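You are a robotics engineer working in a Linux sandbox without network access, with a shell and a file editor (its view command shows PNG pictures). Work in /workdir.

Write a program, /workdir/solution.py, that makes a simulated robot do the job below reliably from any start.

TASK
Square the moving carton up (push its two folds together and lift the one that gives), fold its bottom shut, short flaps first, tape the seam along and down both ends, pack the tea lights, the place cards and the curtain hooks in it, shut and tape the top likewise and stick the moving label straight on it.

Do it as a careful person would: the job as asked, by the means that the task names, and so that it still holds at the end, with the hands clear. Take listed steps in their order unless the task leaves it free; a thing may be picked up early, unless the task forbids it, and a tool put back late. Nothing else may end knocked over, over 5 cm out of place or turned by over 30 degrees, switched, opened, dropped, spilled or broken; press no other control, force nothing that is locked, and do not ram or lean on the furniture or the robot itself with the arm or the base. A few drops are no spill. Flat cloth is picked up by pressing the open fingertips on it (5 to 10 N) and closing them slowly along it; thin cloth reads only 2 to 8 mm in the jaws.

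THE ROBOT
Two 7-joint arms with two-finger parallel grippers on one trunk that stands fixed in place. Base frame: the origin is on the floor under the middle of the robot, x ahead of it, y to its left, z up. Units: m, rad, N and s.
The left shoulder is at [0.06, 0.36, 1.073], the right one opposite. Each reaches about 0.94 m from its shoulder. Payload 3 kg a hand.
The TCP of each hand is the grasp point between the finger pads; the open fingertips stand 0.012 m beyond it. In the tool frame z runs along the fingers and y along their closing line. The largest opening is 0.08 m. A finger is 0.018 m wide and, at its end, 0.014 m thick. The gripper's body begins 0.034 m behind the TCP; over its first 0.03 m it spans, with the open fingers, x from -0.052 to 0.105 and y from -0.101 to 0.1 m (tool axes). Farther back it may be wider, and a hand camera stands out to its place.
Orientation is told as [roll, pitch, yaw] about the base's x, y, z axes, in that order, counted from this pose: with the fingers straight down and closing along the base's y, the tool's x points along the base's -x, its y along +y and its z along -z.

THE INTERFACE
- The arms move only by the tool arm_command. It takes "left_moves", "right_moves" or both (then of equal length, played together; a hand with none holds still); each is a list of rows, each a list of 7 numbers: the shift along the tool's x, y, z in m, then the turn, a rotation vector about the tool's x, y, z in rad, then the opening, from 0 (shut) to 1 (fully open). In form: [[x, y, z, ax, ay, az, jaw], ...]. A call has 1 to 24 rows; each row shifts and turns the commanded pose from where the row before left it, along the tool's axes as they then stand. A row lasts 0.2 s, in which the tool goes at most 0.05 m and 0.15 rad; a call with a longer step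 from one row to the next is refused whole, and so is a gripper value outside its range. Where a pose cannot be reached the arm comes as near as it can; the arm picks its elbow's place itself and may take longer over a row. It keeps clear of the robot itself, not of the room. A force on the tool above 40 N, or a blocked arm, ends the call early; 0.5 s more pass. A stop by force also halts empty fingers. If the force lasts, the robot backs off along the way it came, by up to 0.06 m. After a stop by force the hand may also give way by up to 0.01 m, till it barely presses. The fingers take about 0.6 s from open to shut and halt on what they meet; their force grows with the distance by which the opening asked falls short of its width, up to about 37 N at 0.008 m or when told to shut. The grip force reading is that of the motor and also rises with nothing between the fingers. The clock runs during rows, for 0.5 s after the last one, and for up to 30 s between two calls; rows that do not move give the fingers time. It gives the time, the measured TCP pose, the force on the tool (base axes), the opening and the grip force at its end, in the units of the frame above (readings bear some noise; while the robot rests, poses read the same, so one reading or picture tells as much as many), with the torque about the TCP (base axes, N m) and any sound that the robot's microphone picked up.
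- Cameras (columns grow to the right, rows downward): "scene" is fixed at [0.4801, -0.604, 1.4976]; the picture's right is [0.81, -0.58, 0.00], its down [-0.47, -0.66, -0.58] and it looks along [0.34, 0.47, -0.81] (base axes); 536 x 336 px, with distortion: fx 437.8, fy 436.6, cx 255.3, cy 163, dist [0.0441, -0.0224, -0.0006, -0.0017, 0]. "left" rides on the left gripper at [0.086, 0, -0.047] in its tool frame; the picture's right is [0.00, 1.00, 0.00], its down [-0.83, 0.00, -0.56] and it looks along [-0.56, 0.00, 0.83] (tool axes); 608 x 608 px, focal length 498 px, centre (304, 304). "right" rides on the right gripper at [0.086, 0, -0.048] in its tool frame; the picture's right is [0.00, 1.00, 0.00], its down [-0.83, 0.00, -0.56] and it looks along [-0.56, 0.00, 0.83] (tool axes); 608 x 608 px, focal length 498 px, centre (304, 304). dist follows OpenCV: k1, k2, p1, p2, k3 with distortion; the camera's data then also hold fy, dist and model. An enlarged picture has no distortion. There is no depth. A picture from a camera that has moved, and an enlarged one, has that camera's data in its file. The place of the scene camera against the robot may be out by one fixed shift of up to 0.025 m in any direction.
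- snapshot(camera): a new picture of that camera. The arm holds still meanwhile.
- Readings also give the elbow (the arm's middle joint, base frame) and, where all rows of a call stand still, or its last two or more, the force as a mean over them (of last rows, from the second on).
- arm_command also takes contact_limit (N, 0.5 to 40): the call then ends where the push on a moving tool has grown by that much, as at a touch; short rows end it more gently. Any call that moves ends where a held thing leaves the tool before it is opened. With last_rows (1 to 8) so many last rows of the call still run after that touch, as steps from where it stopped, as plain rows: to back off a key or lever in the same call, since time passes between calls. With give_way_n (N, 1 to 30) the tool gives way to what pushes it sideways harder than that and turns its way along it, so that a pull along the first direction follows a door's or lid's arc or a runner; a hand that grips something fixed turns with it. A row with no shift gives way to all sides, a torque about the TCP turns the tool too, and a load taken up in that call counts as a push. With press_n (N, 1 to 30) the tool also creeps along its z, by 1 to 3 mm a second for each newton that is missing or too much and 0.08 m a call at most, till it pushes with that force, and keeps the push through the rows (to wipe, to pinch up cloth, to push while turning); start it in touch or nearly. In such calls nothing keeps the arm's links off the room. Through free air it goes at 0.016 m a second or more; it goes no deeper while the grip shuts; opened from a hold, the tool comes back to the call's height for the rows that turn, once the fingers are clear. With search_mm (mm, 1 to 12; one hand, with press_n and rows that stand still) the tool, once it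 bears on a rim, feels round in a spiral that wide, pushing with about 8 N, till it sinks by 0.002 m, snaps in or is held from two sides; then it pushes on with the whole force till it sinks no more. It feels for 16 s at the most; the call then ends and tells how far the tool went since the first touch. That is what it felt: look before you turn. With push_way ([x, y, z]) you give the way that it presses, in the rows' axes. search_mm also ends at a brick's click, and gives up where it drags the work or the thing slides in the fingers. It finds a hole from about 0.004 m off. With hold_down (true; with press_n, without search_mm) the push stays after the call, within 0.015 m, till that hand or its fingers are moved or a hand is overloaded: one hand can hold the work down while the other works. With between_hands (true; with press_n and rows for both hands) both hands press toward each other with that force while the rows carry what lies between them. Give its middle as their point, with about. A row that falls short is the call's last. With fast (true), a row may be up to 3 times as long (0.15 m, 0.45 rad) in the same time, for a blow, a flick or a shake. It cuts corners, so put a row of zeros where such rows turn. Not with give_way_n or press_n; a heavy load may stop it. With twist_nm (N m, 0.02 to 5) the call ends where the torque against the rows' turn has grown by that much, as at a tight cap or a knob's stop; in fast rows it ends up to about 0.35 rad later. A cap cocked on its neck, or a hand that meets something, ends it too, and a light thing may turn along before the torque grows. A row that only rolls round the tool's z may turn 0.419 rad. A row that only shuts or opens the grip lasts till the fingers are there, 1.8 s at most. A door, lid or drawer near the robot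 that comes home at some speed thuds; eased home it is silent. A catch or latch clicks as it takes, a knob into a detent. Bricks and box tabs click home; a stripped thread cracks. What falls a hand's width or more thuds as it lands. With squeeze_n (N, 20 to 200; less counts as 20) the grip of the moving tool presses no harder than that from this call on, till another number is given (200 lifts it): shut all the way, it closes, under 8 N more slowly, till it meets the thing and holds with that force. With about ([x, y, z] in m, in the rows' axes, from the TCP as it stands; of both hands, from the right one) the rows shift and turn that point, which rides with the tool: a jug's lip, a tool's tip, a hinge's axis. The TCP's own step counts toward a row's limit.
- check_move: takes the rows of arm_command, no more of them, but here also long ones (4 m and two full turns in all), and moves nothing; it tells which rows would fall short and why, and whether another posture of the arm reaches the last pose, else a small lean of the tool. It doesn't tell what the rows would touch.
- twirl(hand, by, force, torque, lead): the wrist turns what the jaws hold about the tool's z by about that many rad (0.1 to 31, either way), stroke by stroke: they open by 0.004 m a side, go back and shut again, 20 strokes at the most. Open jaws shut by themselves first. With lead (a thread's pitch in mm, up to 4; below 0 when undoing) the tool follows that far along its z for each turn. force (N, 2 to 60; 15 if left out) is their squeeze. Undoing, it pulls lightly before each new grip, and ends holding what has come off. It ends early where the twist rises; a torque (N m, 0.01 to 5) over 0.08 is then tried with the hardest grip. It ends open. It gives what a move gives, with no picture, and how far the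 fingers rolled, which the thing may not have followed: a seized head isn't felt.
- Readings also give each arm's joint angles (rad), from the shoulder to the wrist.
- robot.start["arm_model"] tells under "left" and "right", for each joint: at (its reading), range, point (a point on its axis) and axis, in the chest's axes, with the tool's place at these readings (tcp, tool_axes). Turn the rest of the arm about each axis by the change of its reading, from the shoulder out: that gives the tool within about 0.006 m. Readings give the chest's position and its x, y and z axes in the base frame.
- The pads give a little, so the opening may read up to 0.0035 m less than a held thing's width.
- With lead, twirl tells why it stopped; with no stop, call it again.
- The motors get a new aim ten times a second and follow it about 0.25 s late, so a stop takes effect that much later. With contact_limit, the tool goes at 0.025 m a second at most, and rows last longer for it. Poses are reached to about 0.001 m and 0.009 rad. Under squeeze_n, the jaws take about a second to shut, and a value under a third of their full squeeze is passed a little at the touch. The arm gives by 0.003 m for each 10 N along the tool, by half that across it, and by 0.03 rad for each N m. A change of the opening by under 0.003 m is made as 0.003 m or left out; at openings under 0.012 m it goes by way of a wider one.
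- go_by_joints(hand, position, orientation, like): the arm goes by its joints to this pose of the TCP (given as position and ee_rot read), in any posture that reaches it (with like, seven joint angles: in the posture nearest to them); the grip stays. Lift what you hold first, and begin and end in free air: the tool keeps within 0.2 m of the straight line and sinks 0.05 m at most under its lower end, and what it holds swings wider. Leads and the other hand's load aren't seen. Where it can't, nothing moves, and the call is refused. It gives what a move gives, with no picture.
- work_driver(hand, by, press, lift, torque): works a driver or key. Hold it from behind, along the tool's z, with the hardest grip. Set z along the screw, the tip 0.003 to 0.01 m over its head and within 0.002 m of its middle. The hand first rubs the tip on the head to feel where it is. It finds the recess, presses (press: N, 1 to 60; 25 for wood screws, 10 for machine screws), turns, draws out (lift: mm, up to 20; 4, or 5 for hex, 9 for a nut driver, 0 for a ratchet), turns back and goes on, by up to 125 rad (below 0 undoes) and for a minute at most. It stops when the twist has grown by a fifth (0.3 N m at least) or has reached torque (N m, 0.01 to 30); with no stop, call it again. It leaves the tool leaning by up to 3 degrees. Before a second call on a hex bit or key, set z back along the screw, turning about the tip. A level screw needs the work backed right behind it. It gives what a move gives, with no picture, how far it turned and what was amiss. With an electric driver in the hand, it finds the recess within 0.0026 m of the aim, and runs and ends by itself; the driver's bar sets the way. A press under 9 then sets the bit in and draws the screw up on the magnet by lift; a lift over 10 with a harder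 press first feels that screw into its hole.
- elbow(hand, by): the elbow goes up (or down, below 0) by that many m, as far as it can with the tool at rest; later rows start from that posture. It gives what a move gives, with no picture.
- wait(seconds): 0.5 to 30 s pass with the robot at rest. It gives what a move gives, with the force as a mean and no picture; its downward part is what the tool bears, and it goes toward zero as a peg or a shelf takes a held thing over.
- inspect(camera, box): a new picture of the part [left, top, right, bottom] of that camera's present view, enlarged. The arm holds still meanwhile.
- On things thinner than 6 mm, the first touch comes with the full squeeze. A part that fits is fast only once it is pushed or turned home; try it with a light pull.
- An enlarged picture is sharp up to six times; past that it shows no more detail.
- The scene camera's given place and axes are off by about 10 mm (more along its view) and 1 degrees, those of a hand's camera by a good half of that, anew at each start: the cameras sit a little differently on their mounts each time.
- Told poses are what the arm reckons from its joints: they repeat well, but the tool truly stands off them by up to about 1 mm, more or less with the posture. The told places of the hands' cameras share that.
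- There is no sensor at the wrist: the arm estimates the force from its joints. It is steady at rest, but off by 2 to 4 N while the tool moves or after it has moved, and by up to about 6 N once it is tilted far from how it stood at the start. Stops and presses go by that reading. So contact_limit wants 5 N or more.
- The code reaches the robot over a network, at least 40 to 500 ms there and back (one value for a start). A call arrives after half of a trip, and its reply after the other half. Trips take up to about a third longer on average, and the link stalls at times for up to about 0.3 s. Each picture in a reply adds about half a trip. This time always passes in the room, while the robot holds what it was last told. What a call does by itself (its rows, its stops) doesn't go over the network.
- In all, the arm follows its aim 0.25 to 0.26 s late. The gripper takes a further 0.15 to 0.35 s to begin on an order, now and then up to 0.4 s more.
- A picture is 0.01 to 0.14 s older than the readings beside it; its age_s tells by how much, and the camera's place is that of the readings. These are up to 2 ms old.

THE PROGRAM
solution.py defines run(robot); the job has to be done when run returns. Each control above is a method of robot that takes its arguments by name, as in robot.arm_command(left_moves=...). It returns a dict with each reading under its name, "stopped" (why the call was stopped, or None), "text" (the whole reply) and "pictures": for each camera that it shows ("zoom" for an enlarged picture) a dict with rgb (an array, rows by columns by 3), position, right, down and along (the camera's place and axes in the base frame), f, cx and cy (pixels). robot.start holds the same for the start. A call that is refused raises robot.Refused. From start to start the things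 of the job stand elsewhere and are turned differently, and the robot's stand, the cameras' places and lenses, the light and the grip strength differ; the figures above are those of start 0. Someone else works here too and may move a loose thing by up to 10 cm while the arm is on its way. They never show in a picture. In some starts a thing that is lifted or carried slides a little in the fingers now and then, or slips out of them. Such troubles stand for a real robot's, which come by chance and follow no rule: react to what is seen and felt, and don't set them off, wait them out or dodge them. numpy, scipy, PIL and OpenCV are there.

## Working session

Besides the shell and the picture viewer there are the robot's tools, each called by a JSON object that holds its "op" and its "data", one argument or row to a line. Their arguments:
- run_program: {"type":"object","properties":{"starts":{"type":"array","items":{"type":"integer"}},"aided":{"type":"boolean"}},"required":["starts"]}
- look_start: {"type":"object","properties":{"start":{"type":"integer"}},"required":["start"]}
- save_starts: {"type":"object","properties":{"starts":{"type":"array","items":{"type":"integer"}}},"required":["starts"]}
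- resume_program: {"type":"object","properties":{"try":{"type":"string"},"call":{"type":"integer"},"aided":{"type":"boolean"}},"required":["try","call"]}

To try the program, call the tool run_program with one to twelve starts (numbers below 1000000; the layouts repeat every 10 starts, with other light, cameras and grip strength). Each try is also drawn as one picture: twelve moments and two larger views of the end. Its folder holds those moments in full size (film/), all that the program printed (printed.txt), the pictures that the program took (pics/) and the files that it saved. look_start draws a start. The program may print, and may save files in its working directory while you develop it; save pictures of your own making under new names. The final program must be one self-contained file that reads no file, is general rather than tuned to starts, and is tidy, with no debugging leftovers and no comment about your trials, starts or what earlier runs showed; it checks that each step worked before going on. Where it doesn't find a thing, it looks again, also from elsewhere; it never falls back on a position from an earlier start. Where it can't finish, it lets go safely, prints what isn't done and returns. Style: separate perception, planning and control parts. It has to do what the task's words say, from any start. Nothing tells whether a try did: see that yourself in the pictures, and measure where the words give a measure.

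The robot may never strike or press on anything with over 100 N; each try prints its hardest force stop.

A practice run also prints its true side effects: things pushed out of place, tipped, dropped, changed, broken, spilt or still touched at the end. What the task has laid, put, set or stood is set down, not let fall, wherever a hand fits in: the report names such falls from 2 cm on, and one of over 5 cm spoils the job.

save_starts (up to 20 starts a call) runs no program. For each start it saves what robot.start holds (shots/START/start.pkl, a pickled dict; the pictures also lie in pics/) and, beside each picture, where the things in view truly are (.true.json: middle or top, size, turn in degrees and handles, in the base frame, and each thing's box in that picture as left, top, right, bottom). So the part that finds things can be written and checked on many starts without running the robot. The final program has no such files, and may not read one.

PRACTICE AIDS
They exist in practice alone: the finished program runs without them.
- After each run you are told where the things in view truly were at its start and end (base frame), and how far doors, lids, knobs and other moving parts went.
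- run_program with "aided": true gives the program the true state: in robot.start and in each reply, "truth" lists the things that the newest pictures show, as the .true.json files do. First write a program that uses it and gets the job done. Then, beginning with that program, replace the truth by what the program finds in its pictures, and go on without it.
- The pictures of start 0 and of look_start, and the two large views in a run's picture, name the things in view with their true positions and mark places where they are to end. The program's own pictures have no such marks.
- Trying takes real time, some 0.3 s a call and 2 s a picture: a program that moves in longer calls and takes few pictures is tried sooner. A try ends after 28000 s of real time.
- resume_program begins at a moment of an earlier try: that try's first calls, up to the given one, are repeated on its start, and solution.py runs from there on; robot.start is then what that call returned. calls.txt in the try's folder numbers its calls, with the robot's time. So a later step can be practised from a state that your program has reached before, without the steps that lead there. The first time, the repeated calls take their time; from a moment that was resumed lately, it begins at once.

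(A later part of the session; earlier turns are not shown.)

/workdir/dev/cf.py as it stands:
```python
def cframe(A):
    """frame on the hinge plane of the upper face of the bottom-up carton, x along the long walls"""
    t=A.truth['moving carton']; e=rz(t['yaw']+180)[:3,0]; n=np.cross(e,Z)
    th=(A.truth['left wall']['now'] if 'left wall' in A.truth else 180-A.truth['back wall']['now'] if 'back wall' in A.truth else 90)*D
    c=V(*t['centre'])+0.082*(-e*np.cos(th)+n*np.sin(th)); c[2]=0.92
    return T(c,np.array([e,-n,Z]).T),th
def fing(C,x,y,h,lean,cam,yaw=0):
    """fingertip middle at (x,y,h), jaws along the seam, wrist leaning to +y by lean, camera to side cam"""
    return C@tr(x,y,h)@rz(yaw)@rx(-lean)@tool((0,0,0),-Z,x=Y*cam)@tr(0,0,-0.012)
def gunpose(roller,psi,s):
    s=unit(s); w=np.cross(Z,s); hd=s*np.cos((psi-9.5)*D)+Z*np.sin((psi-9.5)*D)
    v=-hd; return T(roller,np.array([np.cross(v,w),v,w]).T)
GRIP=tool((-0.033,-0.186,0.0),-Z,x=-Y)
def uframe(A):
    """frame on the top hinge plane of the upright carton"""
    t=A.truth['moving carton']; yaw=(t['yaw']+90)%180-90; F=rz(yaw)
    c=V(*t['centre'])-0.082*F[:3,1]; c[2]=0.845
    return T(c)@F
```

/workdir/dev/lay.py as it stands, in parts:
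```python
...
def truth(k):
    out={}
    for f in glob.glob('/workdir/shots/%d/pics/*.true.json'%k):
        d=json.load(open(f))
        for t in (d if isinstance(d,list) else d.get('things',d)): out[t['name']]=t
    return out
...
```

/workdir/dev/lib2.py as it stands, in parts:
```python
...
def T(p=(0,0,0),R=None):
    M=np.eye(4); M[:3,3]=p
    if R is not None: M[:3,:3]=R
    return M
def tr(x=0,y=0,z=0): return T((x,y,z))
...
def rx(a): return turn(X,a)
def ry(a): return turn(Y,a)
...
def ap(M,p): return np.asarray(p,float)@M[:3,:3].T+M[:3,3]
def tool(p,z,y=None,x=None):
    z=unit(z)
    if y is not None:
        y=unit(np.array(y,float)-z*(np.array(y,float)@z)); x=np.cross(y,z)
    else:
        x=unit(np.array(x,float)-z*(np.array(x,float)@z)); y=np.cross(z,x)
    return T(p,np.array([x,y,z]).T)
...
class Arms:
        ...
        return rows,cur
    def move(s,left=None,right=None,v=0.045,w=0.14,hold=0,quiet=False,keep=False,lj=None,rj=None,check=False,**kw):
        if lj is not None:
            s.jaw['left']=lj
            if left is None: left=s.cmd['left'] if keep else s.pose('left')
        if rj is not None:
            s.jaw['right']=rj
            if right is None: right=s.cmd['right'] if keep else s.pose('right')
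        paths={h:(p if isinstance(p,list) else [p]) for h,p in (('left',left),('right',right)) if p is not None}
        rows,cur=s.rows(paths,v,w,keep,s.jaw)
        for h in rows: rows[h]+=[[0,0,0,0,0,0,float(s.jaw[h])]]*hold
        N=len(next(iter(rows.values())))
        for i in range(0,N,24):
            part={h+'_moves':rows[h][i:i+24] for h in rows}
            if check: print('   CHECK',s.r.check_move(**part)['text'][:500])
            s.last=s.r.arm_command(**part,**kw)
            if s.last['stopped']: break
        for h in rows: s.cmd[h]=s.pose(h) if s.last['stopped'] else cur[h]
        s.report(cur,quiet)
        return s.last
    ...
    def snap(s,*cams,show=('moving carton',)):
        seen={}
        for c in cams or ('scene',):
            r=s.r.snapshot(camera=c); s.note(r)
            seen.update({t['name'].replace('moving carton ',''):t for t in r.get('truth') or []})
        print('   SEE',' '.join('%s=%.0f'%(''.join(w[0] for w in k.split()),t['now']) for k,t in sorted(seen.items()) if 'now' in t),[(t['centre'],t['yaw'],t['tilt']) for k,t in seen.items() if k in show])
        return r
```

View /workdir/v/a.png

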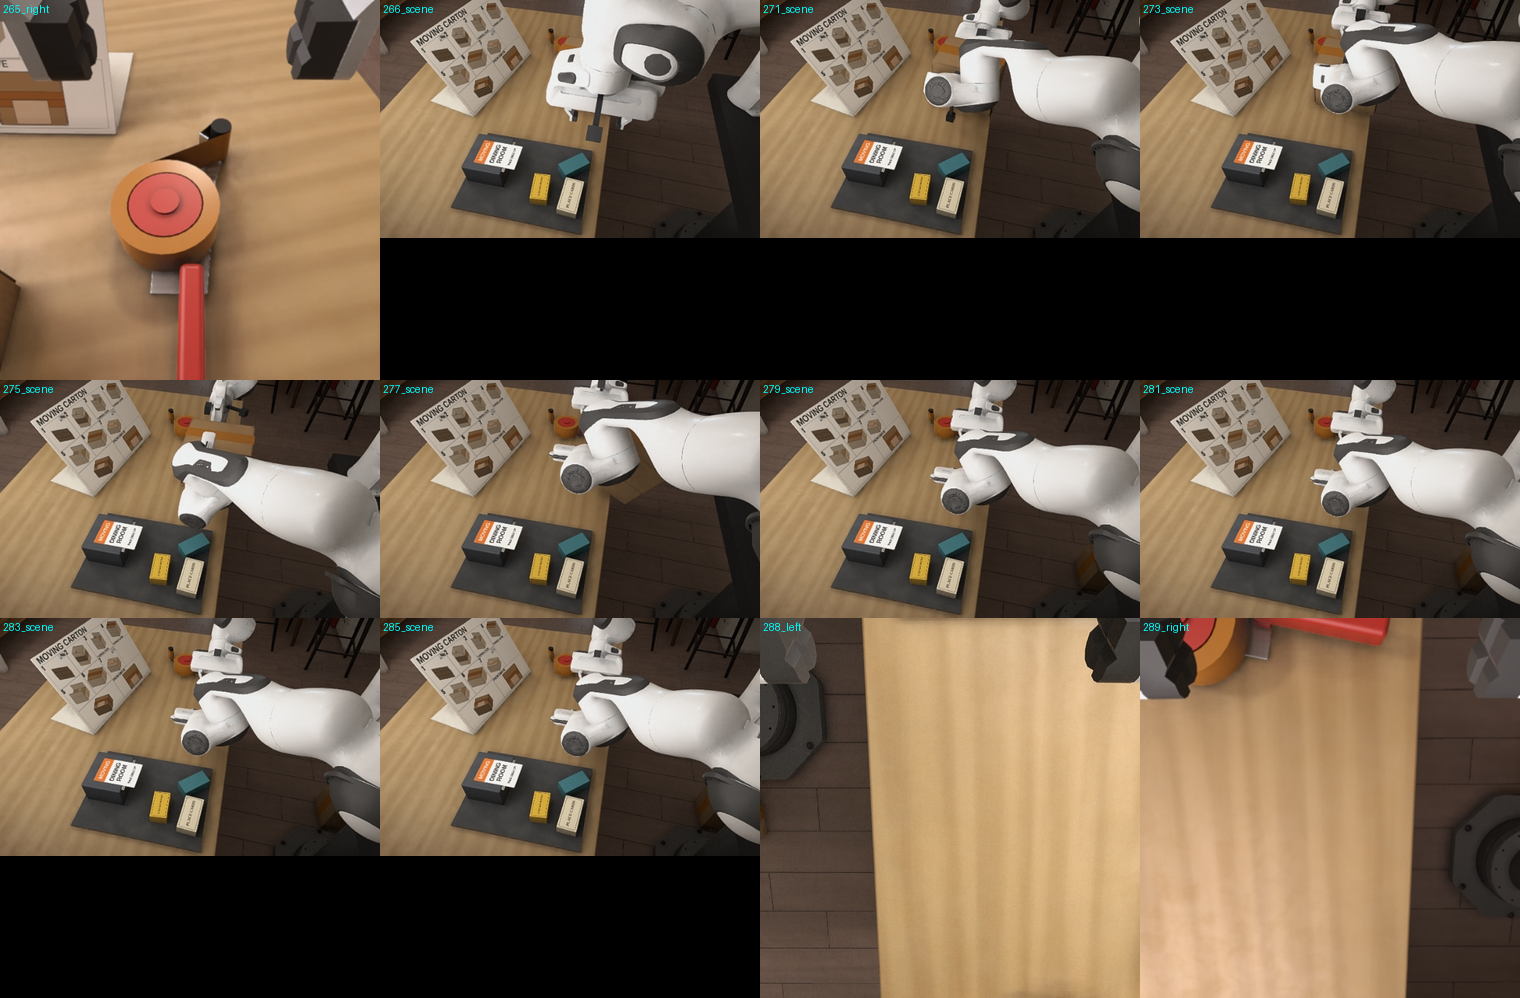

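```bash
cd /workdir; sed -n 211,219p runs/043_start10/calls.txt | tr '\n' ';'; cat > dev/e3.py <<'E'
def run(robot):
    A=Arms(robot); A.snap('scene')
    C,th=cframe(A); h=-0.072
    def H(F,roll,lean,gap):
        out={}
        for hand,sg in (('left',1),('right',-1)):
            y=0.0837+gap+0.009*abs(np.sin(lean*D))
            out[hand]=F@ry(roll)@tr(0,sg*y,0)@rx(sg*lean)@tool((0,0,0),-sg*Y,x=-Z)@tr(0,0,-0.012)
        return out
    def go(*specs,**kw):
        P=[H(*s) for s in specs]; return A.move(left=[p['left'] for p in P],right=[p['right'] for p in P],**kw)
    F=C@tr(0,0,h)
    go((tr(0,0,0.16)@F,0,38,0.04),(F,0,38,0.03),(F,0,38,0.01),lj=1,rj=1,quiet=True)
    go((F,0,38,-0.006),v=0.005,hold=3,keep=True); A.snap('left','right')
    for z,l in ((0.01,38),(0.03,38),(0.04,30),(0.05,20)):
        go((tr(0,0,z)@F,0,l,-0.006),v=0.005,hold=2,keep=True); A.snap('left')
E
cat dev/lib2.py dev/cf.py dev/e3.py > solution.py
```

```text
211 321.5 s snapshot;212 321.7 s snapshot;213 321.8 s check_move;214 326.5 s arm_command;215 328.1 s arm_command;216 329.7 s arm_command;217 329.8 s snapshot;218 332.2 s arm_command;219 332.4 s snapshot;
```

{"op": "resume_program", "data": {
  "try": "runs/040_start10",
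  "call": 211,
  "aided": true
}}

```text
start 10: the program ran to its end; ended at 335 s after 13 calls; force stops 0; side effects: moving carton is still touched; moving carton back is still touched; picture: runs/044_start10/film.png
truly, at the start (base frame, m): moving carton middle [0.738, -0.127, 0.742], turned -94.0 degrees; tea lights middle [0.657, 0.07, 0.77], turned -7.0 degrees; moving carton inside top [0.693, -0.124, 0.823], turned -94.0 degrees; place cards middle [0.636, 0.19, 0.764], turned -93.0 degrees; curtain hooks middle [0.721, 0.186, 0.766], turned -84.0 degrees; moving label middle [0.851, 0.138, 0.824], turned -89.0 degrees; moving carton back bottom flap middle [0.637, -0.281, 0.751], turned to 0.0 degrees (shut 90.0, open 0.0); moving carton back wall middle [0.728, -0.286, 0.751], turned to 178.0 degrees (shut 90.0, open 0.0); moving carton front bottom flap middle [0.647, -0.121, 0.742], turned to 0.0 degrees (shut 90.0, open 0.0); black felt board middle [0.771, 0.147, 0.744], turned -89.0 degrees; moving carton back top flap middle [0.819, -0.292, 0.751], turned to 0.0 degrees (shut 90.0, open 0.0); moving carton left bottom flap middle [0.652, -0.091, 0.748], turned to 0.0 degrees (shut 90.0, open 0.0); moving carton left wall middle [0.74, -0.097, 0.748], turned to 2.0 degrees (shut 90.0, open 0.0); red tape gun middle [0.749, -0.506, 0.769], turned -11.0 degrees; moving carton front top flap middle [0.829, -0.132, 0.742], turned to 0.0 degrees (shut 90.0, open 0.0); moving carton left top flap middle [0.827, -0.102, 0.748], turned to 0.0 degrees (shut 90.0, open 0.0)
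truly, at the end (base frame, m): moving carton middle [0.666, -0.17, 0.871], turned 172.0 degrees; tea lights middle [0.643, 0.1, 0.77], turned 42.0 degrees; place cards middle [0.635, 0.191, 0.764], turned -93.0 degrees; curtain hooks middle [0.721, 0.186, 0.766], turned -84.0 degrees; moving label middle [0.851, 0.138, 0.824], turned -89.0 degrees; moving carton back wall middle [0.643, -0.332, 0.871], turned to 90.2 degrees (shut 90.0, open 0.0); moving carton back bottom flap middle [0.649, -0.291, 0.922], turned to 89.9 degrees (shut 90.0, open 0.0); moving carton front bottom flap middle [0.661, -0.21, 0.922], turned to 90.3 degrees (shut 90.0, open 0.0); moving carton left bottom flap middle [0.725, -0.26, 0.918], turned to 90.0 degrees (shut 90.0, open 0.0); moving carton front top flap middle [0.667, -0.169, 0.78], turned to -1.3 degrees (shut 90.0, open 0.0); moving carton back top flap middle [0.643, -0.331, 0.78], turned to 1.0 degrees (shut 90.0, open 0.0); moving carton right top flap middle [0.544, -0.235, 0.784], turned to -0.0 degrees (shut 90.0, open 0.0); red tape gun middle [0.751, -0.506, 0.769], turned -11.0 degrees; black felt board middle [0.771, 0.147, 0.744], turned -89.0 degrees; label feeder middle [0.877, 0.138, 0.786], turned -89.0 degrees; carton leaflet middle [1.077, -0.267, 0.873], turned -102.0 degrees
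truly, parts that move: moving carton back bottom flap turns from 90 (shut) to 0 (open) degrees: 0 at the start, 0 to 90 on the way, 89.9 at the end; moving carton back wall turns from 90 (shut) to 0 (open) degrees: 178 at the start, 90.2 to 178 on the way, 90.2 at the end; moving carton front bottom flap turns from 90 (shut) to 0 (open) degrees: 0 at the start, 0 to 90.3 on the way, 90.3 at the end; moving carton back top flap turns from 90 (shut) to 0 (open) degrees: 0 at the start, 0 to 1.1 on the way, 1 at the end; moving carton left bottom flap turns from 90 (shut) to 0 (open) degrees: 0 at the start, 0 to 90 on the way, 90 at the end; moving carton left wall turns from 90 (shut) to 0 (open) degrees: 2 at the start, 2 to 89.8 on the way, 89.8 at the end; moving carton front top flap turns from 90 (shut) to 0 (open) degrees: 0 at the start, -1.3 to 0 on the way, -1.3 at the end; moving carton left top flap turns from 90 (shut) to 0 (open) degrees: 0 at the start, 0 to 0 on the way, -0 at the end
   SEE bbf=90 btf=1 fbf=90 lbf=90 ltf=-0 lw=90 rtf=-0 rw=90 [([0.666, -0.17, 0.871], 172.0, 90)]
328 l [ 0.67  -0.153  0.856] e [3 6 0] 0.4° F [0.4, 11.0, 1.1] T [0.15, 0.01, -0.23] g 0.08
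328 r [ 0.643 -0.349  0.856] e [ 1 -6  0] 0.4° F [-0.1, -8.8, -1.1] T [0.08, -0.06, 0.33] g 0.0798
   SEE bbf=90 btf=1 bw=90 fbf=90 ftf=-1 lbf=90 ltf=-0 lw=90 [([0.666, -0.17, 0.871], 172.0, 90)]
330 l [ 0.671 -0.154  0.866] e [3 6 0] 0.5° F [1.9, 9.6, -2.4] T [-0.05, 0.17, -0.44] g 0.08
330 r [ 0.642 -0.348  0.866] e [ 1 -5  1] 0.4° F [1.4, -9.0, -2.1] T [0.1, 0.05, 0.51] g 0.0798
   SEE bbf=90 btf=1 bw=90 fbf=90 ftf=-1 lbf=90 lw=90 [([0.666, -0.169, 0.871], 172.0, 90)]
332 l [ 0.67  -0.153  0.886] e [3 6 0] 0.4° F [1.0, 9.8, 0.3] T [0.13, 0.04, -0.22] g 0.08
332 r [ 0.642 -0.348  0.886] e [ 1 -5  1] 0.3° F [0.0, -10.2, -1.1] T [0.2, -0.09, 0.5] g 0.0798
   SEE bbf=90 btf=1 bw=90 fbf=90 ftf=-1 lbf=90 lw=90 [([0.666, -0.169, 0.871], 172.0, 90)]
334 l [ 0.67  -0.154  0.894] e [3 6 0] 0.1° F [1.2, 9.3, 0.7] T [0.19, 0.04, -0.31] g 0.08
334 r [ 0.642 -0.349  0.894] e [ 1 -6  0] 0.2° F [-0.2, -9.7, -0.7] T [0.2, -0.05, 0.34] g 0.0798
   SEE bbf=90 btf=1 bw=90 fbf=90 ftf=-1 lbf=90 lw=90 [([0.666, -0.17, 0.871], 172.0, 90)]
335 l [ 0.67  -0.154  0.902] e [3 6 0] 0.2° F [1.4, 8.4, -0.4] T [-0.02, 0.04, -0.51] g 0.08
335 r [ 0.642 -0.348  0.903] e [ 1 -6  0] 0.2° F [0.6, -9.4, -0.2] T [0.24, -0.01, 0.52] g 0.0798
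   SEE bbf=90 btf=1 bw=90 fbf=90 ftf=-1 lbf=90 lw=90 [([0.666, -0.17, 0.871], 172.0, 90)]
```

```bash
cd /workdir; python3 dev/show.py 300 5 last left -5
```

```text
/workdir/runs/044_start10 (1500, 600)
```

View /workdir/v/a.png

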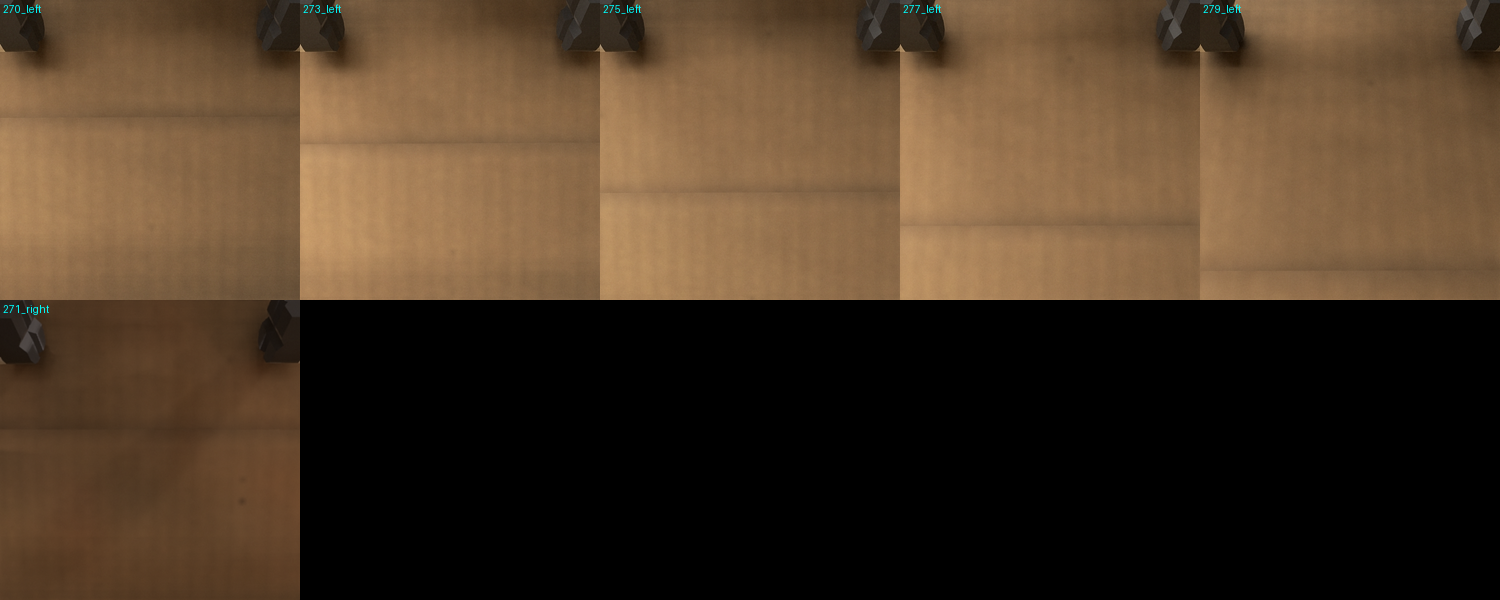

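```bash
cd /workdir; python3 - <<'E'
s=open('dev/e3.py').read()
s=s[:s.index("    go((tr(0,0,0.16)")]+'''    for k in range(2):
        go((tr(0,0,0.04)@F,0,30,0.02),(F,0,38,0.02),(F,0,38,0.01),lj=1,rj=1,quiet=True)
        go((F,0,38,-0.006),v=0.005,hold=3,keep=True,quiet=True)
        go((tr(0,0,0.02)@F,0,38,-0.006),v=0.005,hold=2,keep=True); A.snap('scene')
        if A.truth['moving carton']['centre'][2]>0.88: break
'''
open('dev/e3.py','w').write(s)
E
cat dev/lib2.py dev/cf.py dev/e3.py > solution.py; tail -1 runs/044_start10/calls.txt
```

```text
224 335.3 s snapshot
```

{"op": "resume_program", "data": {
  "try": "runs/044_start10",
  "call": 224,
  "aided": true
}}

```text
start 10: the program ran to its end; ended at 347 s after 9 calls; force stops 0; side effects: moving carton is still touched; moving carton back is still touched; picture: runs/045_start10/film.png
truly, at the start (base frame, m): moving carton middle [0.738, -0.127, 0.742], turned -94.0 degrees; tea lights middle [0.657, 0.07, 0.77], turned -7.0 degrees; moving carton inside top [0.693, -0.124, 0.823], turned -94.0 degrees; place cards middle [0.636, 0.19, 0.764], turned -93.0 degrees; curtain hooks middle [0.721, 0.186, 0.766], turned -84.0 degrees; moving label middle [0.851, 0.138, 0.824], turned -89.0 degrees; moving carton back bottom flap middle [0.637, -0.281, 0.751], turned to 0.0 degrees (shut 90.0, open 0.0); moving carton back wall middle [0.728, -0.286, 0.751], turned to 178.0 degrees (shut 90.0, open 0.0); moving carton front bottom flap middle [0.647, -0.121, 0.742], turned to 0.0 degrees (shut 90.0, open 0.0); black felt board middle [0.771, 0.147, 0.744], turned -89.0 degrees; moving carton back top flap middle [0.819, -0.292, 0.751], turned to 0.0 degrees (shut 90.0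, open 0.0); moving carton left bottom flap middle [0.652, -0.091, 0.748], turned to 0.0 degrees (shut 90.0, open 0.0); moving carton left wall middle [0.74, -0.097, 0.748], turned to 2.0 degrees (shut 90.0, open 0.0); red tape gun middle [0.749, -0.506, 0.769], turned -11.0 degrees; moving carton front top flap middle [0.829, -0.132, 0.742], turned to 0.0 degrees (shut 90.0, open 0.0); moving carton left top flap middle [0.827, -0.102, 0.748], turned to 0.0 degrees (shut 90.0, open 0.0)
truly, at the end (base frame, m): moving carton middle [0.667, -0.17, 0.871], turned 172.0 degrees; tea lights middle [0.643, 0.1, 0.77], turned 42.0 degrees; place cards middle [0.635, 0.191, 0.764], turned -93.0 degrees; curtain hooks middle [0.721, 0.186, 0.766], turned -84.0 degrees; moving label middle [0.851, 0.138, 0.824], turned -89.0 degrees; moving carton back wall middle [0.644, -0.332, 0.871], turned to 90.2 degrees (shut 90.0, open 0.0); moving carton front bottom flap middle [0.661, -0.21, 0.922], turned to 90.2 degrees (shut 90.0, open 0.0); moving carton back bottom flap middle [0.65, -0.292, 0.922], turned to 89.9 degrees (shut 90.0, open 0.0); moving carton back top flap middle [0.644, -0.331, 0.78], turned to 0.9 degrees (shut 90.0, open 0.0); moving carton front top flap middle [0.667, -0.169, 0.78], turned to -1.5 degrees (shut 90.0, open 0.0); moving carton left bottom flap middle [0.726, -0.261, 0.918], turned to 89.9 degrees (shut 90.0, open 0.0); moving carton right bottom flap middle [0.585, -0.241, 0.918], turned to 89.9 degrees (shut 90.0, open 0.0); moving carton right wall middle [0.545, -0.236, 0.871], turned to 89.8 degrees (shut 90.0, open 0.0); moving carton right top flap middle [0.545, -0.235, 0.784], turned to -0.0 degrees (shut 90.0, open 0.0); red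 tape gun middle [0.751, -0.506, 0.769], turned -11.0 degrees; black felt board middle [0.771, 0.147, 0.744], turned -89.0 degrees
truly, parts that move: moving carton back bottom flap turns from 90 (shut) to 0 (open) degrees: 0 at the start, 0 to 90 on the way, 89.9 at the end; moving carton back wall turns from 90 (shut) to 0 (open) degrees: 178 at the start, 90.2 to 178 on the way, 90.2 at the end; moving carton front bottom flap turns from 90 (shut) to 0 (open) degrees: 0 at the start, 0 to 90.3 on the way, 90.2 at the end; moving carton back top flap turns from 90 (shut) to 0 (open) degrees: 0 at the start, 0 to 1.1 on the way, 0.9 at the end; moving carton left bottom flap turns from 90 (shut) to 0 (open) degrees: 0 at the start, 0 to 90 on the way, 89.9 at the end; moving carton left wall turns from 90 (shut) to 0 (open) degrees: 2 at the start, 2 to 89.8 on the way, 89.8 at the end; moving carton front top flap turns from 90 (shut) to 0 (open) degrees: 0 at the start, -1.5 to 0 on the way, -1.5 at the end; moving carton left top flap turns from 90 (shut) to 0 (open) degrees: 0 at the start, 0 to 0 on the way, -0 at the end
   SEE bbf=90 btf=1 fbf=90 ftf=-1 lbf=90 ltf=-0 rtf=-0 [([0.666, -0.17, 0.871], 172.0, 90)]
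337 l [ 0.666 -0.149  0.856] e [-3 -5  0] 0.3° F [0.8, -0.9, 1.1] T [0.25, 0.0, -0.33] g 0.08
337 r [ 0.639 -0.352  0.855] e [0 7 0] 0.3° F [2.6, -1.6, 0.4] T [0.21, -0.08, 0.36] g 0.0798
339 l [ 0.67  -0.153  0.855] e [3 6 0] 0.5° F [2.8, 20.6, 2.2] T [0.26, 0.03, -0.56] g 0.08
339 r [ 0.642 -0.348  0.856] e [ 0 -5  0] 0.3° F [-2.7, -20.0, -1.0] T [0.18, -0.19, 0.44] g 0.0798
341 l [ 0.67  -0.153  0.875] e [3 6 0] 0.5° F [2.9, 18.5, -0.2] T [0.28, 0.04, -0.5] g 0.08
341 r [ 0.642 -0.348  0.876] e [ 0 -5  1] 0.3° F [-1.7, -20.3, -0.9] T [0.15, -0.17, 0.53] g 0.0798
   SEE bbf=90 btf=1 fbf=90 ftf=-2 lbf=90 ltf=-0 rbf=90 rtf=-0 rw=90 [([0.667, -0.17, 0.871], 172.0, 90)]
342 l [ 0.664 -0.153  0.856] e [ -5 -10   1] 0.4° F [-1.2, 3.4, 2.8] T [0.35, -0.09, -0.1] g 0.08
342 r [ 0.638 -0.349  0.855] e [-1 10 -1] 0.4° F [1.1, -4.2, 1.1] T [0.13, 0.0, 0.28] g 0.0798
344 l [ 0.67  -0.154  0.856] e [3 5 1] 0.2° F [2.4, 29.6, 1.2] T [0.18, -0.11, -0.47] g 0.08
344 r [ 0.642 -0.349  0.855] e [ 1 -6  0] 0.2° F [-4.6, -29.9, 1.5] T [0.0, -0.12, 0.42] g 0.0798
346 l [ 0.67  -0.154  0.876] e [3 5 1] 0.1° F [4.7, 30.0, -0.3] T [-0.01, 0.13, -0.69] g 0.08
346 r [ 0.641 -0.349  0.876] e [ 0 -6  0] 0.3° F [-2.2, -29.1, -1.6] T [0.24, -0.13, 0.64] g 0.0798
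   SEE bbf=90 btf=1 fbf=90 ftf=-2 lbf=90 ltf=-0 rbf=90 rtf=-0 rw=90 [([0.667, -0.17, 0.871], 172.0, 90)]
```

```bash
cd /workdir; sed -i 's/keep=False,lj=None/keep=True,lj=None/' dev/lib2.py; python3 - <<'E'
s=open('dev/e3.py').read()
s=s[:s.index("    for k in range(2)")]+'''    go((tr(0,0,0.16)@F,0,38,0.04),(F,0,38,0.03),lj=1,rj=1,quiet=True)
    for jaw,lean,d in ((1,38,(0.02,0,0)),(0,38,(0,0,0.015)),(0,15,(0,0,0.015)),(0.5,15,(0,0,0.015))):
        C,th=cframe(A); F=C@tr(0,0,h+(0.03 if lean<30 else 0)); print('jaw',jaw,'lean',lean,d)
        go((F,0,lean,0.02),(F,0,lean,0.01),lj=jaw,rj=jaw,quiet=True)
        go((F,0,lean,-0.006),v=0.005,hold=3,quiet=True)
        go((tr(*d)@F,0,lean,-0.006),v=0.005,hold=2,quiet=True); A.snap('scene')
        go((tr(d[0])@F,0,lean,-0.006),(tr(d[0])@F,0,lean,0.02),v=0.005,quiet=True); A.snap('scene')
'''
open('dev/e3.py','w').write(s)
E
cat dev/lib2.py dev/cf.py dev/e3.py > solution.py
```

```text
(no output)
```

{"op": "resume_program", "data": {
  "try": "runs/040_start10",
  "call": 211,
  "aided": true
}}

```text
start 10: the program ran to its end; ended at 357 s after 26 calls; force stops 0; side effects: none; picture: runs/046_start10/film.png
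truly, at the start (base frame, m): moving carton middle [0.738, -0.127, 0.742], turned -94.0 degrees; tea lights middle [0.657, 0.07, 0.77], turned -7.0 degrees; moving carton inside top [0.693, -0.124, 0.823], turned -94.0 degrees; place cards middle [0.636, 0.19, 0.764], turned -93.0 degrees; curtain hooks middle [0.721, 0.186, 0.766], turned -84.0 degrees; moving label middle [0.851, 0.138, 0.824], turned -89.0 degrees; moving carton back bottom flap middle [0.637, -0.281, 0.751], turned to 0.0 degrees (shut 90.0, open 0.0); moving carton back wall middle [0.728, -0.286, 0.751], turned to 178.0 degrees (shut 90.0, open 0.0); moving carton front bottom flap middle [0.647, -0.121, 0.742], turned to 0.0 degrees (shut 90.0, open 0.0); black felt board middle [0.771, 0.147, 0.744], turned -89.0 degrees; moving carton back top flap middle [0.819, -0.292, 0.751], turned to 0.0 degrees (shut 90.0, open 0.0); moving carton left bottom flap middle [0.652, -0.091, 0.748], turned to 0.0 degrees (shut 90.0, open 0.0); moving carton left wall middle [0.74, -0.097, 0.748], turned to 2.0 degrees (shut 90.0, open 0.0); red tape gun middle [0.749, -0.506, 0.769], turned -11.0 degrees; moving carton front top flap middle [0.829, -0.132, 0.742], turned to 0.0 degrees (shut 90.0, open 0.0); moving carton left top flap middle [0.827, -0.102, 0.748], turned to 0.0 degrees (shut 90.0, open 0.0)
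truly, at the end (base frame, m): moving carton middle [0.667, -0.167, 0.871], turned 172.0 degrees; tea lights middle [0.643, 0.1, 0.77], turned 42.0 degrees; moving carton inside top [0.656, -0.248, 0.916], turned 172.0 degrees; place cards middle [0.635, 0.191, 0.764], turned -93.0 degrees; curtain hooks middle [0.721, 0.186, 0.766], turned -84.0 degrees; moving label middle [0.851, 0.138, 0.824], turned -89.0 degrees; moving carton back wall middle [0.644, -0.329, 0.871], turned to 90.2 degrees (shut 90.0, open 0.0); moving carton front bottom flap middle [0.662, -0.207, 0.922], turned to 90.2 degrees (shut 90.0, open 0.0); moving carton back bottom flap middle [0.65, -0.289, 0.922], turned to 89.9 degrees (shut 90.0, open 0.0); moving carton front top flap middle [0.668, -0.166, 0.78], turned to -1.1 degrees (shut 90.0, open 0.0); moving carton back top flap middle [0.644, -0.329, 0.78], turned to 0.9 degrees (shut 90.0, open 0.0); moving carton right bottom flap middle [0.585, -0.238, 0.918], turned to 89.9 degrees (shut 90.0, open 0.0); moving carton left bottom flap middle [0.726, -0.258, 0.918], turned to 89.9 degrees (shut 90.0, open 0.0); moving carton right wall middle [0.545, -0.233, 0.871], turned to 89.8 degrees (shut 90.0, open 0.0); moving carton left wall middle [0.767, -0.264, 0.871], turned to 89.8 degrees (shut 90.0, open 0.0); moving carton right top flap middle [0.545, -0.232, 0.784], turned to -0.0 degrees (shut 90.0, open 0.0)
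truly, parts that move: moving carton back bottom flap turns from 90 (shut) to 0 (open) degrees: 0 at the start, 0 to 90 on the way, 89.9 at the end; moving carton back wall turns from 90 (shut) to 0 (open) degrees: 178 at the start, 90.2 to 178 on the way, 90.2 at the end; moving carton front bottom flap turns from 90 (shut) to 0 (open) degrees: 0 at the start, 0 to 90.3 on the way, 90.2 at the end; moving carton back top flap turns from 90 (shut) to 0 (open) degrees: 0 at the start, 0 to 1.1 on the way, 0.9 at the end; moving carton left bottom flap turns from 90 (shut) to 0 (open) degrees: 0 at the start, 0 to 90 on the way, 89.9 at the end; moving carton left wall turns from 90 (shut) to 0 (open) degrees: 2 at the start, 2 to 89.8 on the way, 89.8 at the end; moving carton front top flap turns from 90 (shut) to 0 (open) degrees: 0 at the start, -1.5 to 0 on the way, -1.1 at the end; moving carton left top flap turns from 90 (shut) to 0 (open) degrees: 0 at the start, 0 to 0 on the way, -0 at the end
l [ 0.67  -0.153  0.856] e [3 6 0] 0.4° F [0.1, 11.9, 0.6] T [0.11, -0.01, -0.33] g 0.08
329 r [ 0.642 -0.348  0.856] e [ 1 -6  0] 0.4° F [-1.6, -11.1, 1.3] T [0.1, -0.2, 0.28] g 0.0798
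331 l [ 0.691 -0.154  0.856] e [3 5 0] 0.4° F [1.3, 10.1, 1.2] T [0.21, -0.02, -0.3] g 0.08
331 r [ 0.662 -0.349  0.856] e [ 1 -6  0] 0.4° F [-0.7, -9.1, 2.3] T [-0.11, 0.04, 0.4] g 0.0798
   SEE bbf=90 btf=1 fbf=90 ftf=-1 lbf=90 ltf=-0 lw=90 rbf=90 rtf=-0 rw=90 [([0.667, -0.167, 0.871], 172.0, 90)]
   SEE bbf=90 btf=1 fbf=90 ftf=-1 lbf=90 ltf=-0 lw=90 rtf=-0 rw=90 [([0.667, -0.167, 0.871], 172.0, 90)]
jaw 0 lean 38 (0, 0, 0.015)
336 l [ 0.672 -0.15   0.855] e [4 6 0] 0.4° F [1.5, 10.2, -0.9] T [0.17, -0.02, -0.21] g 0.0
336 r [ 0.644 -0.345  0.855] e [ 1 -5  0] 0.3° F [0.5, -11.9, -0.5] T [0.33, 0.03, 0.31] g 0.0
338 l [ 0.672 -0.15   0.87 ] e [4 6 0] 0.5° F [2.4, 11.0, -0.7] T [0.07, 0.16, -0.28] g 0.0
338 r [ 0.644 -0.345  0.871] e [ 1 -5  1] 0.4° F [-0.1, -9.7, -2.5] T [0.15, -0.07, 0.17] g 0.0
   SEE bbf=90 btf=1 fbf=90 ftf=-1 lbf=90 ltf=-0 lw=90 rbf=90 rtf=-0 rw=90 [([0.667, -0.167, 0.871], 172.0, 90)]
   SEE bbf=90 btf=1 fbf=90 ftf=-1 lbf=90 ltf=-0 lw=90 rbf=90 rtf=-0 rw=90 [([0.667, -0.167, 0.871], 172.0, 90)]
jaw 0 lean 15 (0, 0, 0.015)
344 l [ 0.672 -0.152  0.881] e [4 5 0] 0.3° F [1.7, 10.4, 2.0] T [0.13, 0.09, -0.35] g 0.0
344 r [ 0.644 -0.345  0.88 ] e [ 1 -6 -1] 0.4° F [-1.0, -12.3, 2.9] T [-0.03, -0.15, 0.25] g 0.0
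346 l [ 0.672 -0.151  0.895] e [ 4  6 -2] 0.4° F [2.0, 9.7, 1.0] T [0.25, 0.15, -0.45] g 0.0
346 r [ 0.644 -0.344  0.895] e [ 2 -6 -1] 0.4° F [0.4, -11.2, -1.0] T [0.33, -0.18, 0.36] g 0.0
   SEE bbf=90 btf=1 fbf=90 ftf=-2 lbf=90 ltf=-0 lw=90 rbf=90 rtf=-0 rw=90 [([0.67, -0.167, 0.885], 172.0, 89)]
   SEE bbf=90 btf=1 fbf=90 ftf=-1 lbf=90 ltf=-0 lw=90 rbf=90 rtf=-0 rw=90 [([0.667, -0.167, 0.871], 172.0, 90)]
jaw 0.5 lean 15 (0, 0, 0.015)
352 l [ 0.671 -0.152  0.881] e [3 6 0] 0.2° F [0.4, 12.8, 1.0] T [0.06, 0.12, -0.45] g 0.0403
352 r [ 0.644 -0.345  0.881] e [ 1 -6  0] 0.5° F [0.9, -11.8, 1.2] T [0.09, -0.11, 0.3] g 0.04
354 l [ 0.672 -0.152  0.895] e [ 4  6 -2] 0.2° F [2.0, 11.4, -0.3] T [0.09, 0.14, -0.58] g 0.0403
354 r [ 0.644 -0.345  0.896] e [ 1 -6 -1] 0.5° F [0.9, -10.9, -1.0] T [0.37, -0.1, 0.35] g 0.04
   SEE bbf=90 btf=1 fbf=90 ftf=-2 lbf=90 ltf=-0 lw=90 rbf=90 rtf=-0 rw=90 [([0.67, -0.167, 0.885], 172.0, 90)]
   SEE bbf=90 btf=1 fbf=90 ftf=-1 lbf=90 ltf=-0 lw=90 rbf=90 rtf=-0 rw=90 [([0.667, -0.167, 0.871], 172.0, 90)]
```

```bash
cd /workdir; head -12 runs/046*/printed.txt
```

```text
   SEE bbf=90 btf=1 fbf=90 lbf=90 ltf=-0 lw=90 rtf=-0 rw=90 [([0.666, -0.17, 0.871], 172.0, 90)]
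jaw 1 lean 38 (0.02, 0, 0)
329 l [ 0.67  -0.153  0.856] e [3 6 0] 0.4° F [0.1, 11.9, 0.6] T [0.11, -0.01, -0.33] g 0.08
329 r [ 0.642 -0.348  0.856] e [ 1 -6  0] 0.4° F [-1.6, -11.1, 1.3] T [0.1, -0.2, 0.28] g 0.0798
331 l [ 0.691 -0.154  0.856] e [3 5 0] 0.4° F [1.3, 10.1, 1.2] T [0.21, -0.02, -0.3] g 0.08
331 r [ 0.662 -0.349  0.856] e [ 1 -6  0] 0.4° F [-0.7, -9.1, 2.3] T [-0.11, 0.04, 0.4] g 0.0798
   SEE bbf=90 btf=1 fbf=90 ftf=-1 lbf=90 ltf=-0 lw=90 rbf=90 rtf=-0 rw=90 [([0.667, -0.167, 0.871], 172.0, 90)]
   SEE bbf=90 btf=1 fbf=90 ftf=-1 lbf=90 ltf=-0 lw=90 rtf=-0 rw=90 [([0.667, -0.167, 0.871], 172.0, 90)]
jaw 0 lean 38 (0, 0, 0.015)
336 l [ 0.672 -0.15   0.855] e [4 6 0] 0.4° F [1.5, 10.2, -0.9] T [0.17, -0.02, -0.21] g 0.0
336 r [ 0.644 -0.345  0.855] e [ 1 -5  0] 0.3° F [0.5, -11.9, -0.5] T [0.33, 0.03, 0.31] g 0.0
338 l [ 0.672 -0.15   0.87 ] e [4 6 0] 0.5° F [2.4, 11.0, -0.7] T [0.07, 0.16, -0.28] g 0.0
```

```bash
cd /workdir; cat > dev/e3.py <<'E'
def run(robot):
    A=Arms(robot); A.snap('scene')
    C,th=cframe(A); F0=C@tr(0,0,-0.18); F1=tr(0.66,-0.25,0.74)
    def B(F,phi,clear): s,c=np.sin(phi*D),np.cos(phi*D); return F@tr(0,0,clear+0.1133*s+max(0.131*c,-0.053*c))@ry(phi)
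    def H(F,phi,clear,grip,cam,gap):
        M=B(F,phi,clear); p=ap(M,grip); lean=13*np.cos(cam*D); out={}
        for hand,sg in (('left',1),('right',-1)):
            y=0.0837+gap+0.009*abs(np.sin(lean*D))
            out[hand]=T(p,F[:3,:3])@ry(cam)@tr(0,sg*y,0)@rx(sg*lean)@tool((0,0,0),-sg*Y,x=Z)@tr(0,0,-0.012)
        return out
    def go(*specs,**kw):
        P=[H(*s) for s in specs]; return A.move(left=[p['left'] for p in P],right=[p['right'] for p in P],**kw)
    g=(-0.05,0,0.022)
    go((F0,0,0.1,g,-45,0.04),(F0,0,0,g,-45,0.03),(F0,0,0,g,-45,0.008),lj=0.5,rj=0.5,quiet=True)
    go((F0,0,0,g,-45,-0.006),v=0.005,hold=2,quiet=True)
    go((F0,0,0.012,g,-45,-0.006),(F1,0,0.012,g,-45,-0.006),v=0.01,quiet=True); A.snap('scene','left')
    go(*[(F1,p,0.012,g,p-45,-0.006) for p in range(10,91,10)],(F1,90,0,g,45,-0.006),v=0.01,w=0.1,hold=2,quiet=True); A.snap('scene')
    g2=(-0.05,0,-0.036)
    go((F1,90,0,g,45,0.012),v=0.01,quiet=True); go((F1,90,0,g2,-90,0.012),quiet=True)
    go((F1,90,0,g2,-90,-0.006),v=0.005,hold=2,quiet=True);  A.snap('scene','left')
    go(*[(F1,p,0.012,g2,p-180,-0.006) for p in range(90,181,10)],v=0.01,w=0.1,hold=2,quiet=True); A.snap('scene')
    go((F1,180,0.0,g2,0,-0.006),v=0.005,hold=2); go((F1,180,0.0,g2,0,0.02),v=0.01,quiet=True); A.snap('scene')
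    go((F1,180,0.16,g2,0,0.04),quiet=True); A.snap('left','right')
    for k,t in A.truth.items():
        if 'top flap' in k or 'inside' in k: print(k,t.get('pivot'),t.get('top'))
E
cat dev/lib2.py dev/cf.py dev/e3.py > solution.py
```

```text
(no output)
```

{"op": "resume_program", "data": {
  "try": "runs/040_start10",
  "call": 211,
  "aided": true
}}

```text
start 10: the program ran to its end; ended at 355 s after 23 calls; force stops 0; side effects: none; picture: runs/047_start10/film.png
truly, at the start (base frame, m): moving carton middle [0.738, -0.127, 0.742], turned -94.0 degrees; tea lights middle [0.657, 0.07, 0.77], turned -7.0 degrees; moving carton inside top [0.693, -0.124, 0.823], turned -94.0 degrees; place cards middle [0.636, 0.19, 0.764], turned -93.0 degrees; curtain hooks middle [0.721, 0.186, 0.766], turned -84.0 degrees; moving label middle [0.851, 0.138, 0.824], turned -89.0 degrees; moving carton back bottom flap middle [0.637, -0.281, 0.751], turned to 0.0 degrees (shut 90.0, open 0.0); moving carton back wall middle [0.728, -0.286, 0.751], turned to 178.0 degrees (shut 90.0, open 0.0); moving carton front bottom flap middle [0.647, -0.121, 0.742], turned to 0.0 degrees (shut 90.0, open 0.0); black felt board middle [0.771, 0.147, 0.744], turned -89.0 degrees; moving carton back top flap middle [0.819, -0.292, 0.751], turned to 0.0 degrees (shut 90.0, open 0.0); moving carton left bottom flap middle [0.652, -0.091, 0.748], turned to 0.0 degrees (shut 90.0, open 0.0); moving carton left wall middle [0.74, -0.097, 0.748], turned to 2.0 degrees (shut 90.0, open 0.0); red tape gun middle [0.749, -0.506, 0.769], turned -11.0 degrees; moving carton front top flap middle [0.829, -0.132, 0.742], turned to 0.0 degrees (shut 90.0, open 0.0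); moving carton left top flap middle [0.827, -0.102, 0.748], turned to 0.0 degrees (shut 90.0, open 0.0)
truly, at the end (base frame, m): moving carton middle [0.662, -0.167, 0.792], turned 0.0 degrees; tea lights middle [0.643, 0.1, 0.77], turned 42.0 degrees; moving carton inside top [0.661, -0.249, 0.748], turned 0.0 degrees; place cards middle [0.635, 0.191, 0.764], turned -93.0 degrees; curtain hooks middle [0.721, 0.186, 0.766], turned -84.0 degrees; moving label middle [0.851, 0.138, 0.824], turned -89.0 degrees; moving carton front top flap middle [0.662, -0.166, 0.884], turned to -1.5 degrees (shut 90.0, open 0.0); moving carton back top flap middle [0.661, -0.33, 0.884], turned to 0.9 degrees (shut 90.0, open 0.0); moving carton right top flap middle [0.773, -0.249, 0.88], turned to 0.0 degrees (shut 90.0, open 0.0); moving carton back wall middle [0.661, -0.331, 0.793], turned to 90.2 degrees (shut 90.0, open 0.0); moving carton left top flap middle [0.55, -0.249, 0.88], turned to 0.1 degrees (shut 90.0, open 0.0); moving carton right wall middle [0.773, -0.25, 0.793], turned to 89.8 degrees (shut 90.0, open 0.0); red tape gun middle [0.751, -0.506, 0.769], turned -11.0 degrees; moving carton front bottom flap middle [0.661, -0.208, 0.742], turned to 90.2 degrees (shut 90.0, open 0.0); moving carton back bottom flap middle [0.661, -0.291, 0.742], turned to 89.9 degrees (shut 90.0, open 0.0); moving carton right bottom flap middle [0.733, -0.25, 0.746], turned to 89.9 degrees (shut 90.0, open 0.0)
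truly, parts that move: moving carton back bottom flap turns from 90 (shut) to 0 (open) degrees: 0 at the start, 0 to 90 on the way, 89.9 at the end; moving carton back wall turns from 90 (shut) to 0 (open) degrees: 178 at the start, 90.2 to 178 on the way, 90.2 at the end; moving carton front bottom flap turns from 90 (shut) to 0 (open) degrees: 0 at the start, 0 to 90.3 on the way, 90.2 at the end; moving carton back top flap turns from 90 (shut) to 0 (open) degrees: 0 at the start, 0 to 1.1 on the way, 0.9 at the end; moving carton left bottom flap turns from 90 (shut) to 0 (open) degrees: 0 at the start, 0 to 90 on the way, 90 at the end; moving carton left wall turns from 90 (shut) to 0 (open) degrees: 2 at the start, 2 to 89.8 on the way, 89.8 at the end; moving carton front top flap turns from 90 (shut) to 0 (open) degrees: 0 at the start, -1.5 to 0 on the way, -1.5 at the end; moving carton left top flap turns from 90 (shut) to 0 (open) degrees: 0 at the start, 0 to 0.1 on the way, 0.1 at the end
   SEE bbf=90 btf=1 fbf=90 lbf=90 ltf=-0 lw=90 rtf=-0 rw=90 [([0.666, -0.17, 0.871], 172.0, 90)]
328 l [ 0.619 -0.147  0.894] e [3 6 0] 0.2° F [0.4, 11.9, 2.9] T [0.31, 0.11, -0.49] g 0.04
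328 r [ 0.592 -0.34   0.894] e [ 1 -5  0] 0.3° F [1.1, -11.1, 2.9] T [0.22, -0.19, 0.42] g 0.0398
330 l [ 0.611 -0.153  0.905] e [ 2  6 -2] 0.2° F [0.6, 9.5, 0.1] T [0.28, 0.04, -0.61] g 0.0402
330 r [ 0.609 -0.347  0.906] e [ 1 -6 -1] 0.5° F [0.8, -7.7, 1.1] T [0.22, 0.08, 0.2] g 0.04
   SEE bbf=90 btf=1 fbf=90 ftf=-2 lbf=90 ltf=-0 lw=90 rbf=90 rtf=-0 rw=90 [([0.662, -0.168, 0.882], 180.0, 90)]
337 l [ 0.686 -0.153  0.906] e [2 6 1] 0.2° F [2.9, 10.0, 4.3] T [0.27, 0.02, -0.6] g 0.04
337 r [ 0.684 -0.347  0.906] e [ 1 -6  1] 0.3° F [1.0, -12.1, 4.7] T [0.44, -0.18, 0.34] g 0.0398
   SEE bbf=90 btf=1 fbf=90 ftf=-2 ltf=-0 rbf=90 rtf=0 rw=90 [([0.662, -0.168, 0.854], -11.0, 90)]
344 l [ 0.625 -0.154  0.902] e [ 1  6 -1] 0.6° F [-0.8, 12.9, 3.7] T [0.32, 0.16, -0.49] g 0.04
344 r [ 0.625 -0.346  0.903] e [ 1 -6  0] 0.4° F [3.2, -13.6, 2.8] T [0.29, -0.08, 0.51] g 0.0402
   SEE bbf=90 btf=1 fbf=90 ftf=-2 ltf=0 rbf=90 rtf=0 rw=90 [([0.662, -0.168, 0.854], -90.0, 90)]
350 l [ 0.711 -0.153  0.842] e [ 1  6 -2] 0.3° F [-1.8, 10.0, 1.0] T [0.18, 0.06, -0.4] g 0.0402
350 r [ 0.711 -0.348  0.844] e [ 1 -6  0] 0.6° F [4.3, -10.1, 1.0] T [0.09, -0.16, 0.5] g 0.04
   SEE btf=1 bw=90 ftf=-2 ltf=0 rtf=0 rw=90 [([0.663, -0.168, 0.802], -1.0, 89)]
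352 l [ 0.712 -0.153  0.832] e [1 5 1] 0.2° F [0.4, 9.7, 5.8] T [0.25, 0.11, -0.48] g 0.0402
352 r [ 0.711 -0.348  0.832] e [ 1 -6  1] 0.5° F [2.7, -9.3, 2.3] T [0.03, -0.12, 0.29] g 0.04
   SEE btf=1 bw=90 ftf=-2 ltf=0 rtf=0 rw=90 [([0.662, -0.167, 0.792], 0.0, 90)]
   SEE bbf=90 btf=1 bw=90 fbf=90 ftf=-2 ltf=0 lw=90 rbf=90 rtf=0 rw=90 [([0.662, -0.167, 0.792], 0.0, 90)]
back top flap [0.661, -0.331, 0.843] None
left top flap [0.55, -0.249, 0.839] None
right top flap [0.773, -0.249, 0.839] None
inside None [0.661, -0.249, 0.748]
front top flap [0.662, -0.167, 0.843] None
```

```bash
cd /workdir; head -c 1000 runs/047*/printed.txt; python3 dev/show.py 380 4 last scene -2 -1; tail -1 runs/047*/calls.txt
```

```text
   SEE bbf=90 btf=1 fbf=90 lbf=90 ltf=-0 lw=90 rtf=-0 rw=90 [([0.666, -0.17, 0.871], 172.0, 90)]
328 l [ 0.619 -0.147  0.894] e [3 6 0] 0.2° F [0.4, 11.9, 2.9] T [0.31, 0.11, -0.49] g 0.04
328 r [ 0.592 -0.34   0.894] e [ 1 -5  0] 0.3° F [1.1, -11.1, 2.9] T [0.22, -0.19, 0.42] g 0.0398
330 l [ 0.611 -0.153  0.905] e [ 2  6 -2] 0.2° F [0.6, 9.5, 0.1] T [0.28, 0.04, -0.61] g 0.0402
330 r [ 0.609 -0.347  0.906] e [ 1 -6 -1] 0.5° F [0.8, -7.7, 1.1] T [0.22, 0.08, 0.2] g 0.04
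   SEE bbf=90 btf=1 fbf=90 ftf=-2 lbf=90 ltf=-0 lw=90 rbf=90 rtf=-0 rw=90 [([0.662, -0.168, 0.882], 180.0, 90)]
337 l [ 0.686 -0.153  0.906] e [2 6 1] 0.2° F [2.9, 10.0, 4.3] T [0.27, 0.02, -0.6] g 0.04
337 r [ 0.684 -0.347  0.906] e [ 1 -6  1] 0.3° F [1.0, -12.1, 4.7] T [0.44, -0.18, 0.34] g 0.0398
   SEE bbf=90 btf=1 fbf=90 ftf=-2 ltf=-0 rbf=90 rtf=0 rw=90 [([0.662, -0.168, 0.854], -11.0, 90)]
344 l [ 0.625 -0.154  0.902] e [ 1  6 -1] 0.6° F [-0.8, 12.9, 3.7] T [0.32, 0.16, -0.49] g 0.04
344 r [ 0.625 -0.346  /workdir/runs/047_start10 (1520, 618)
234 354.6 s snapshot
```

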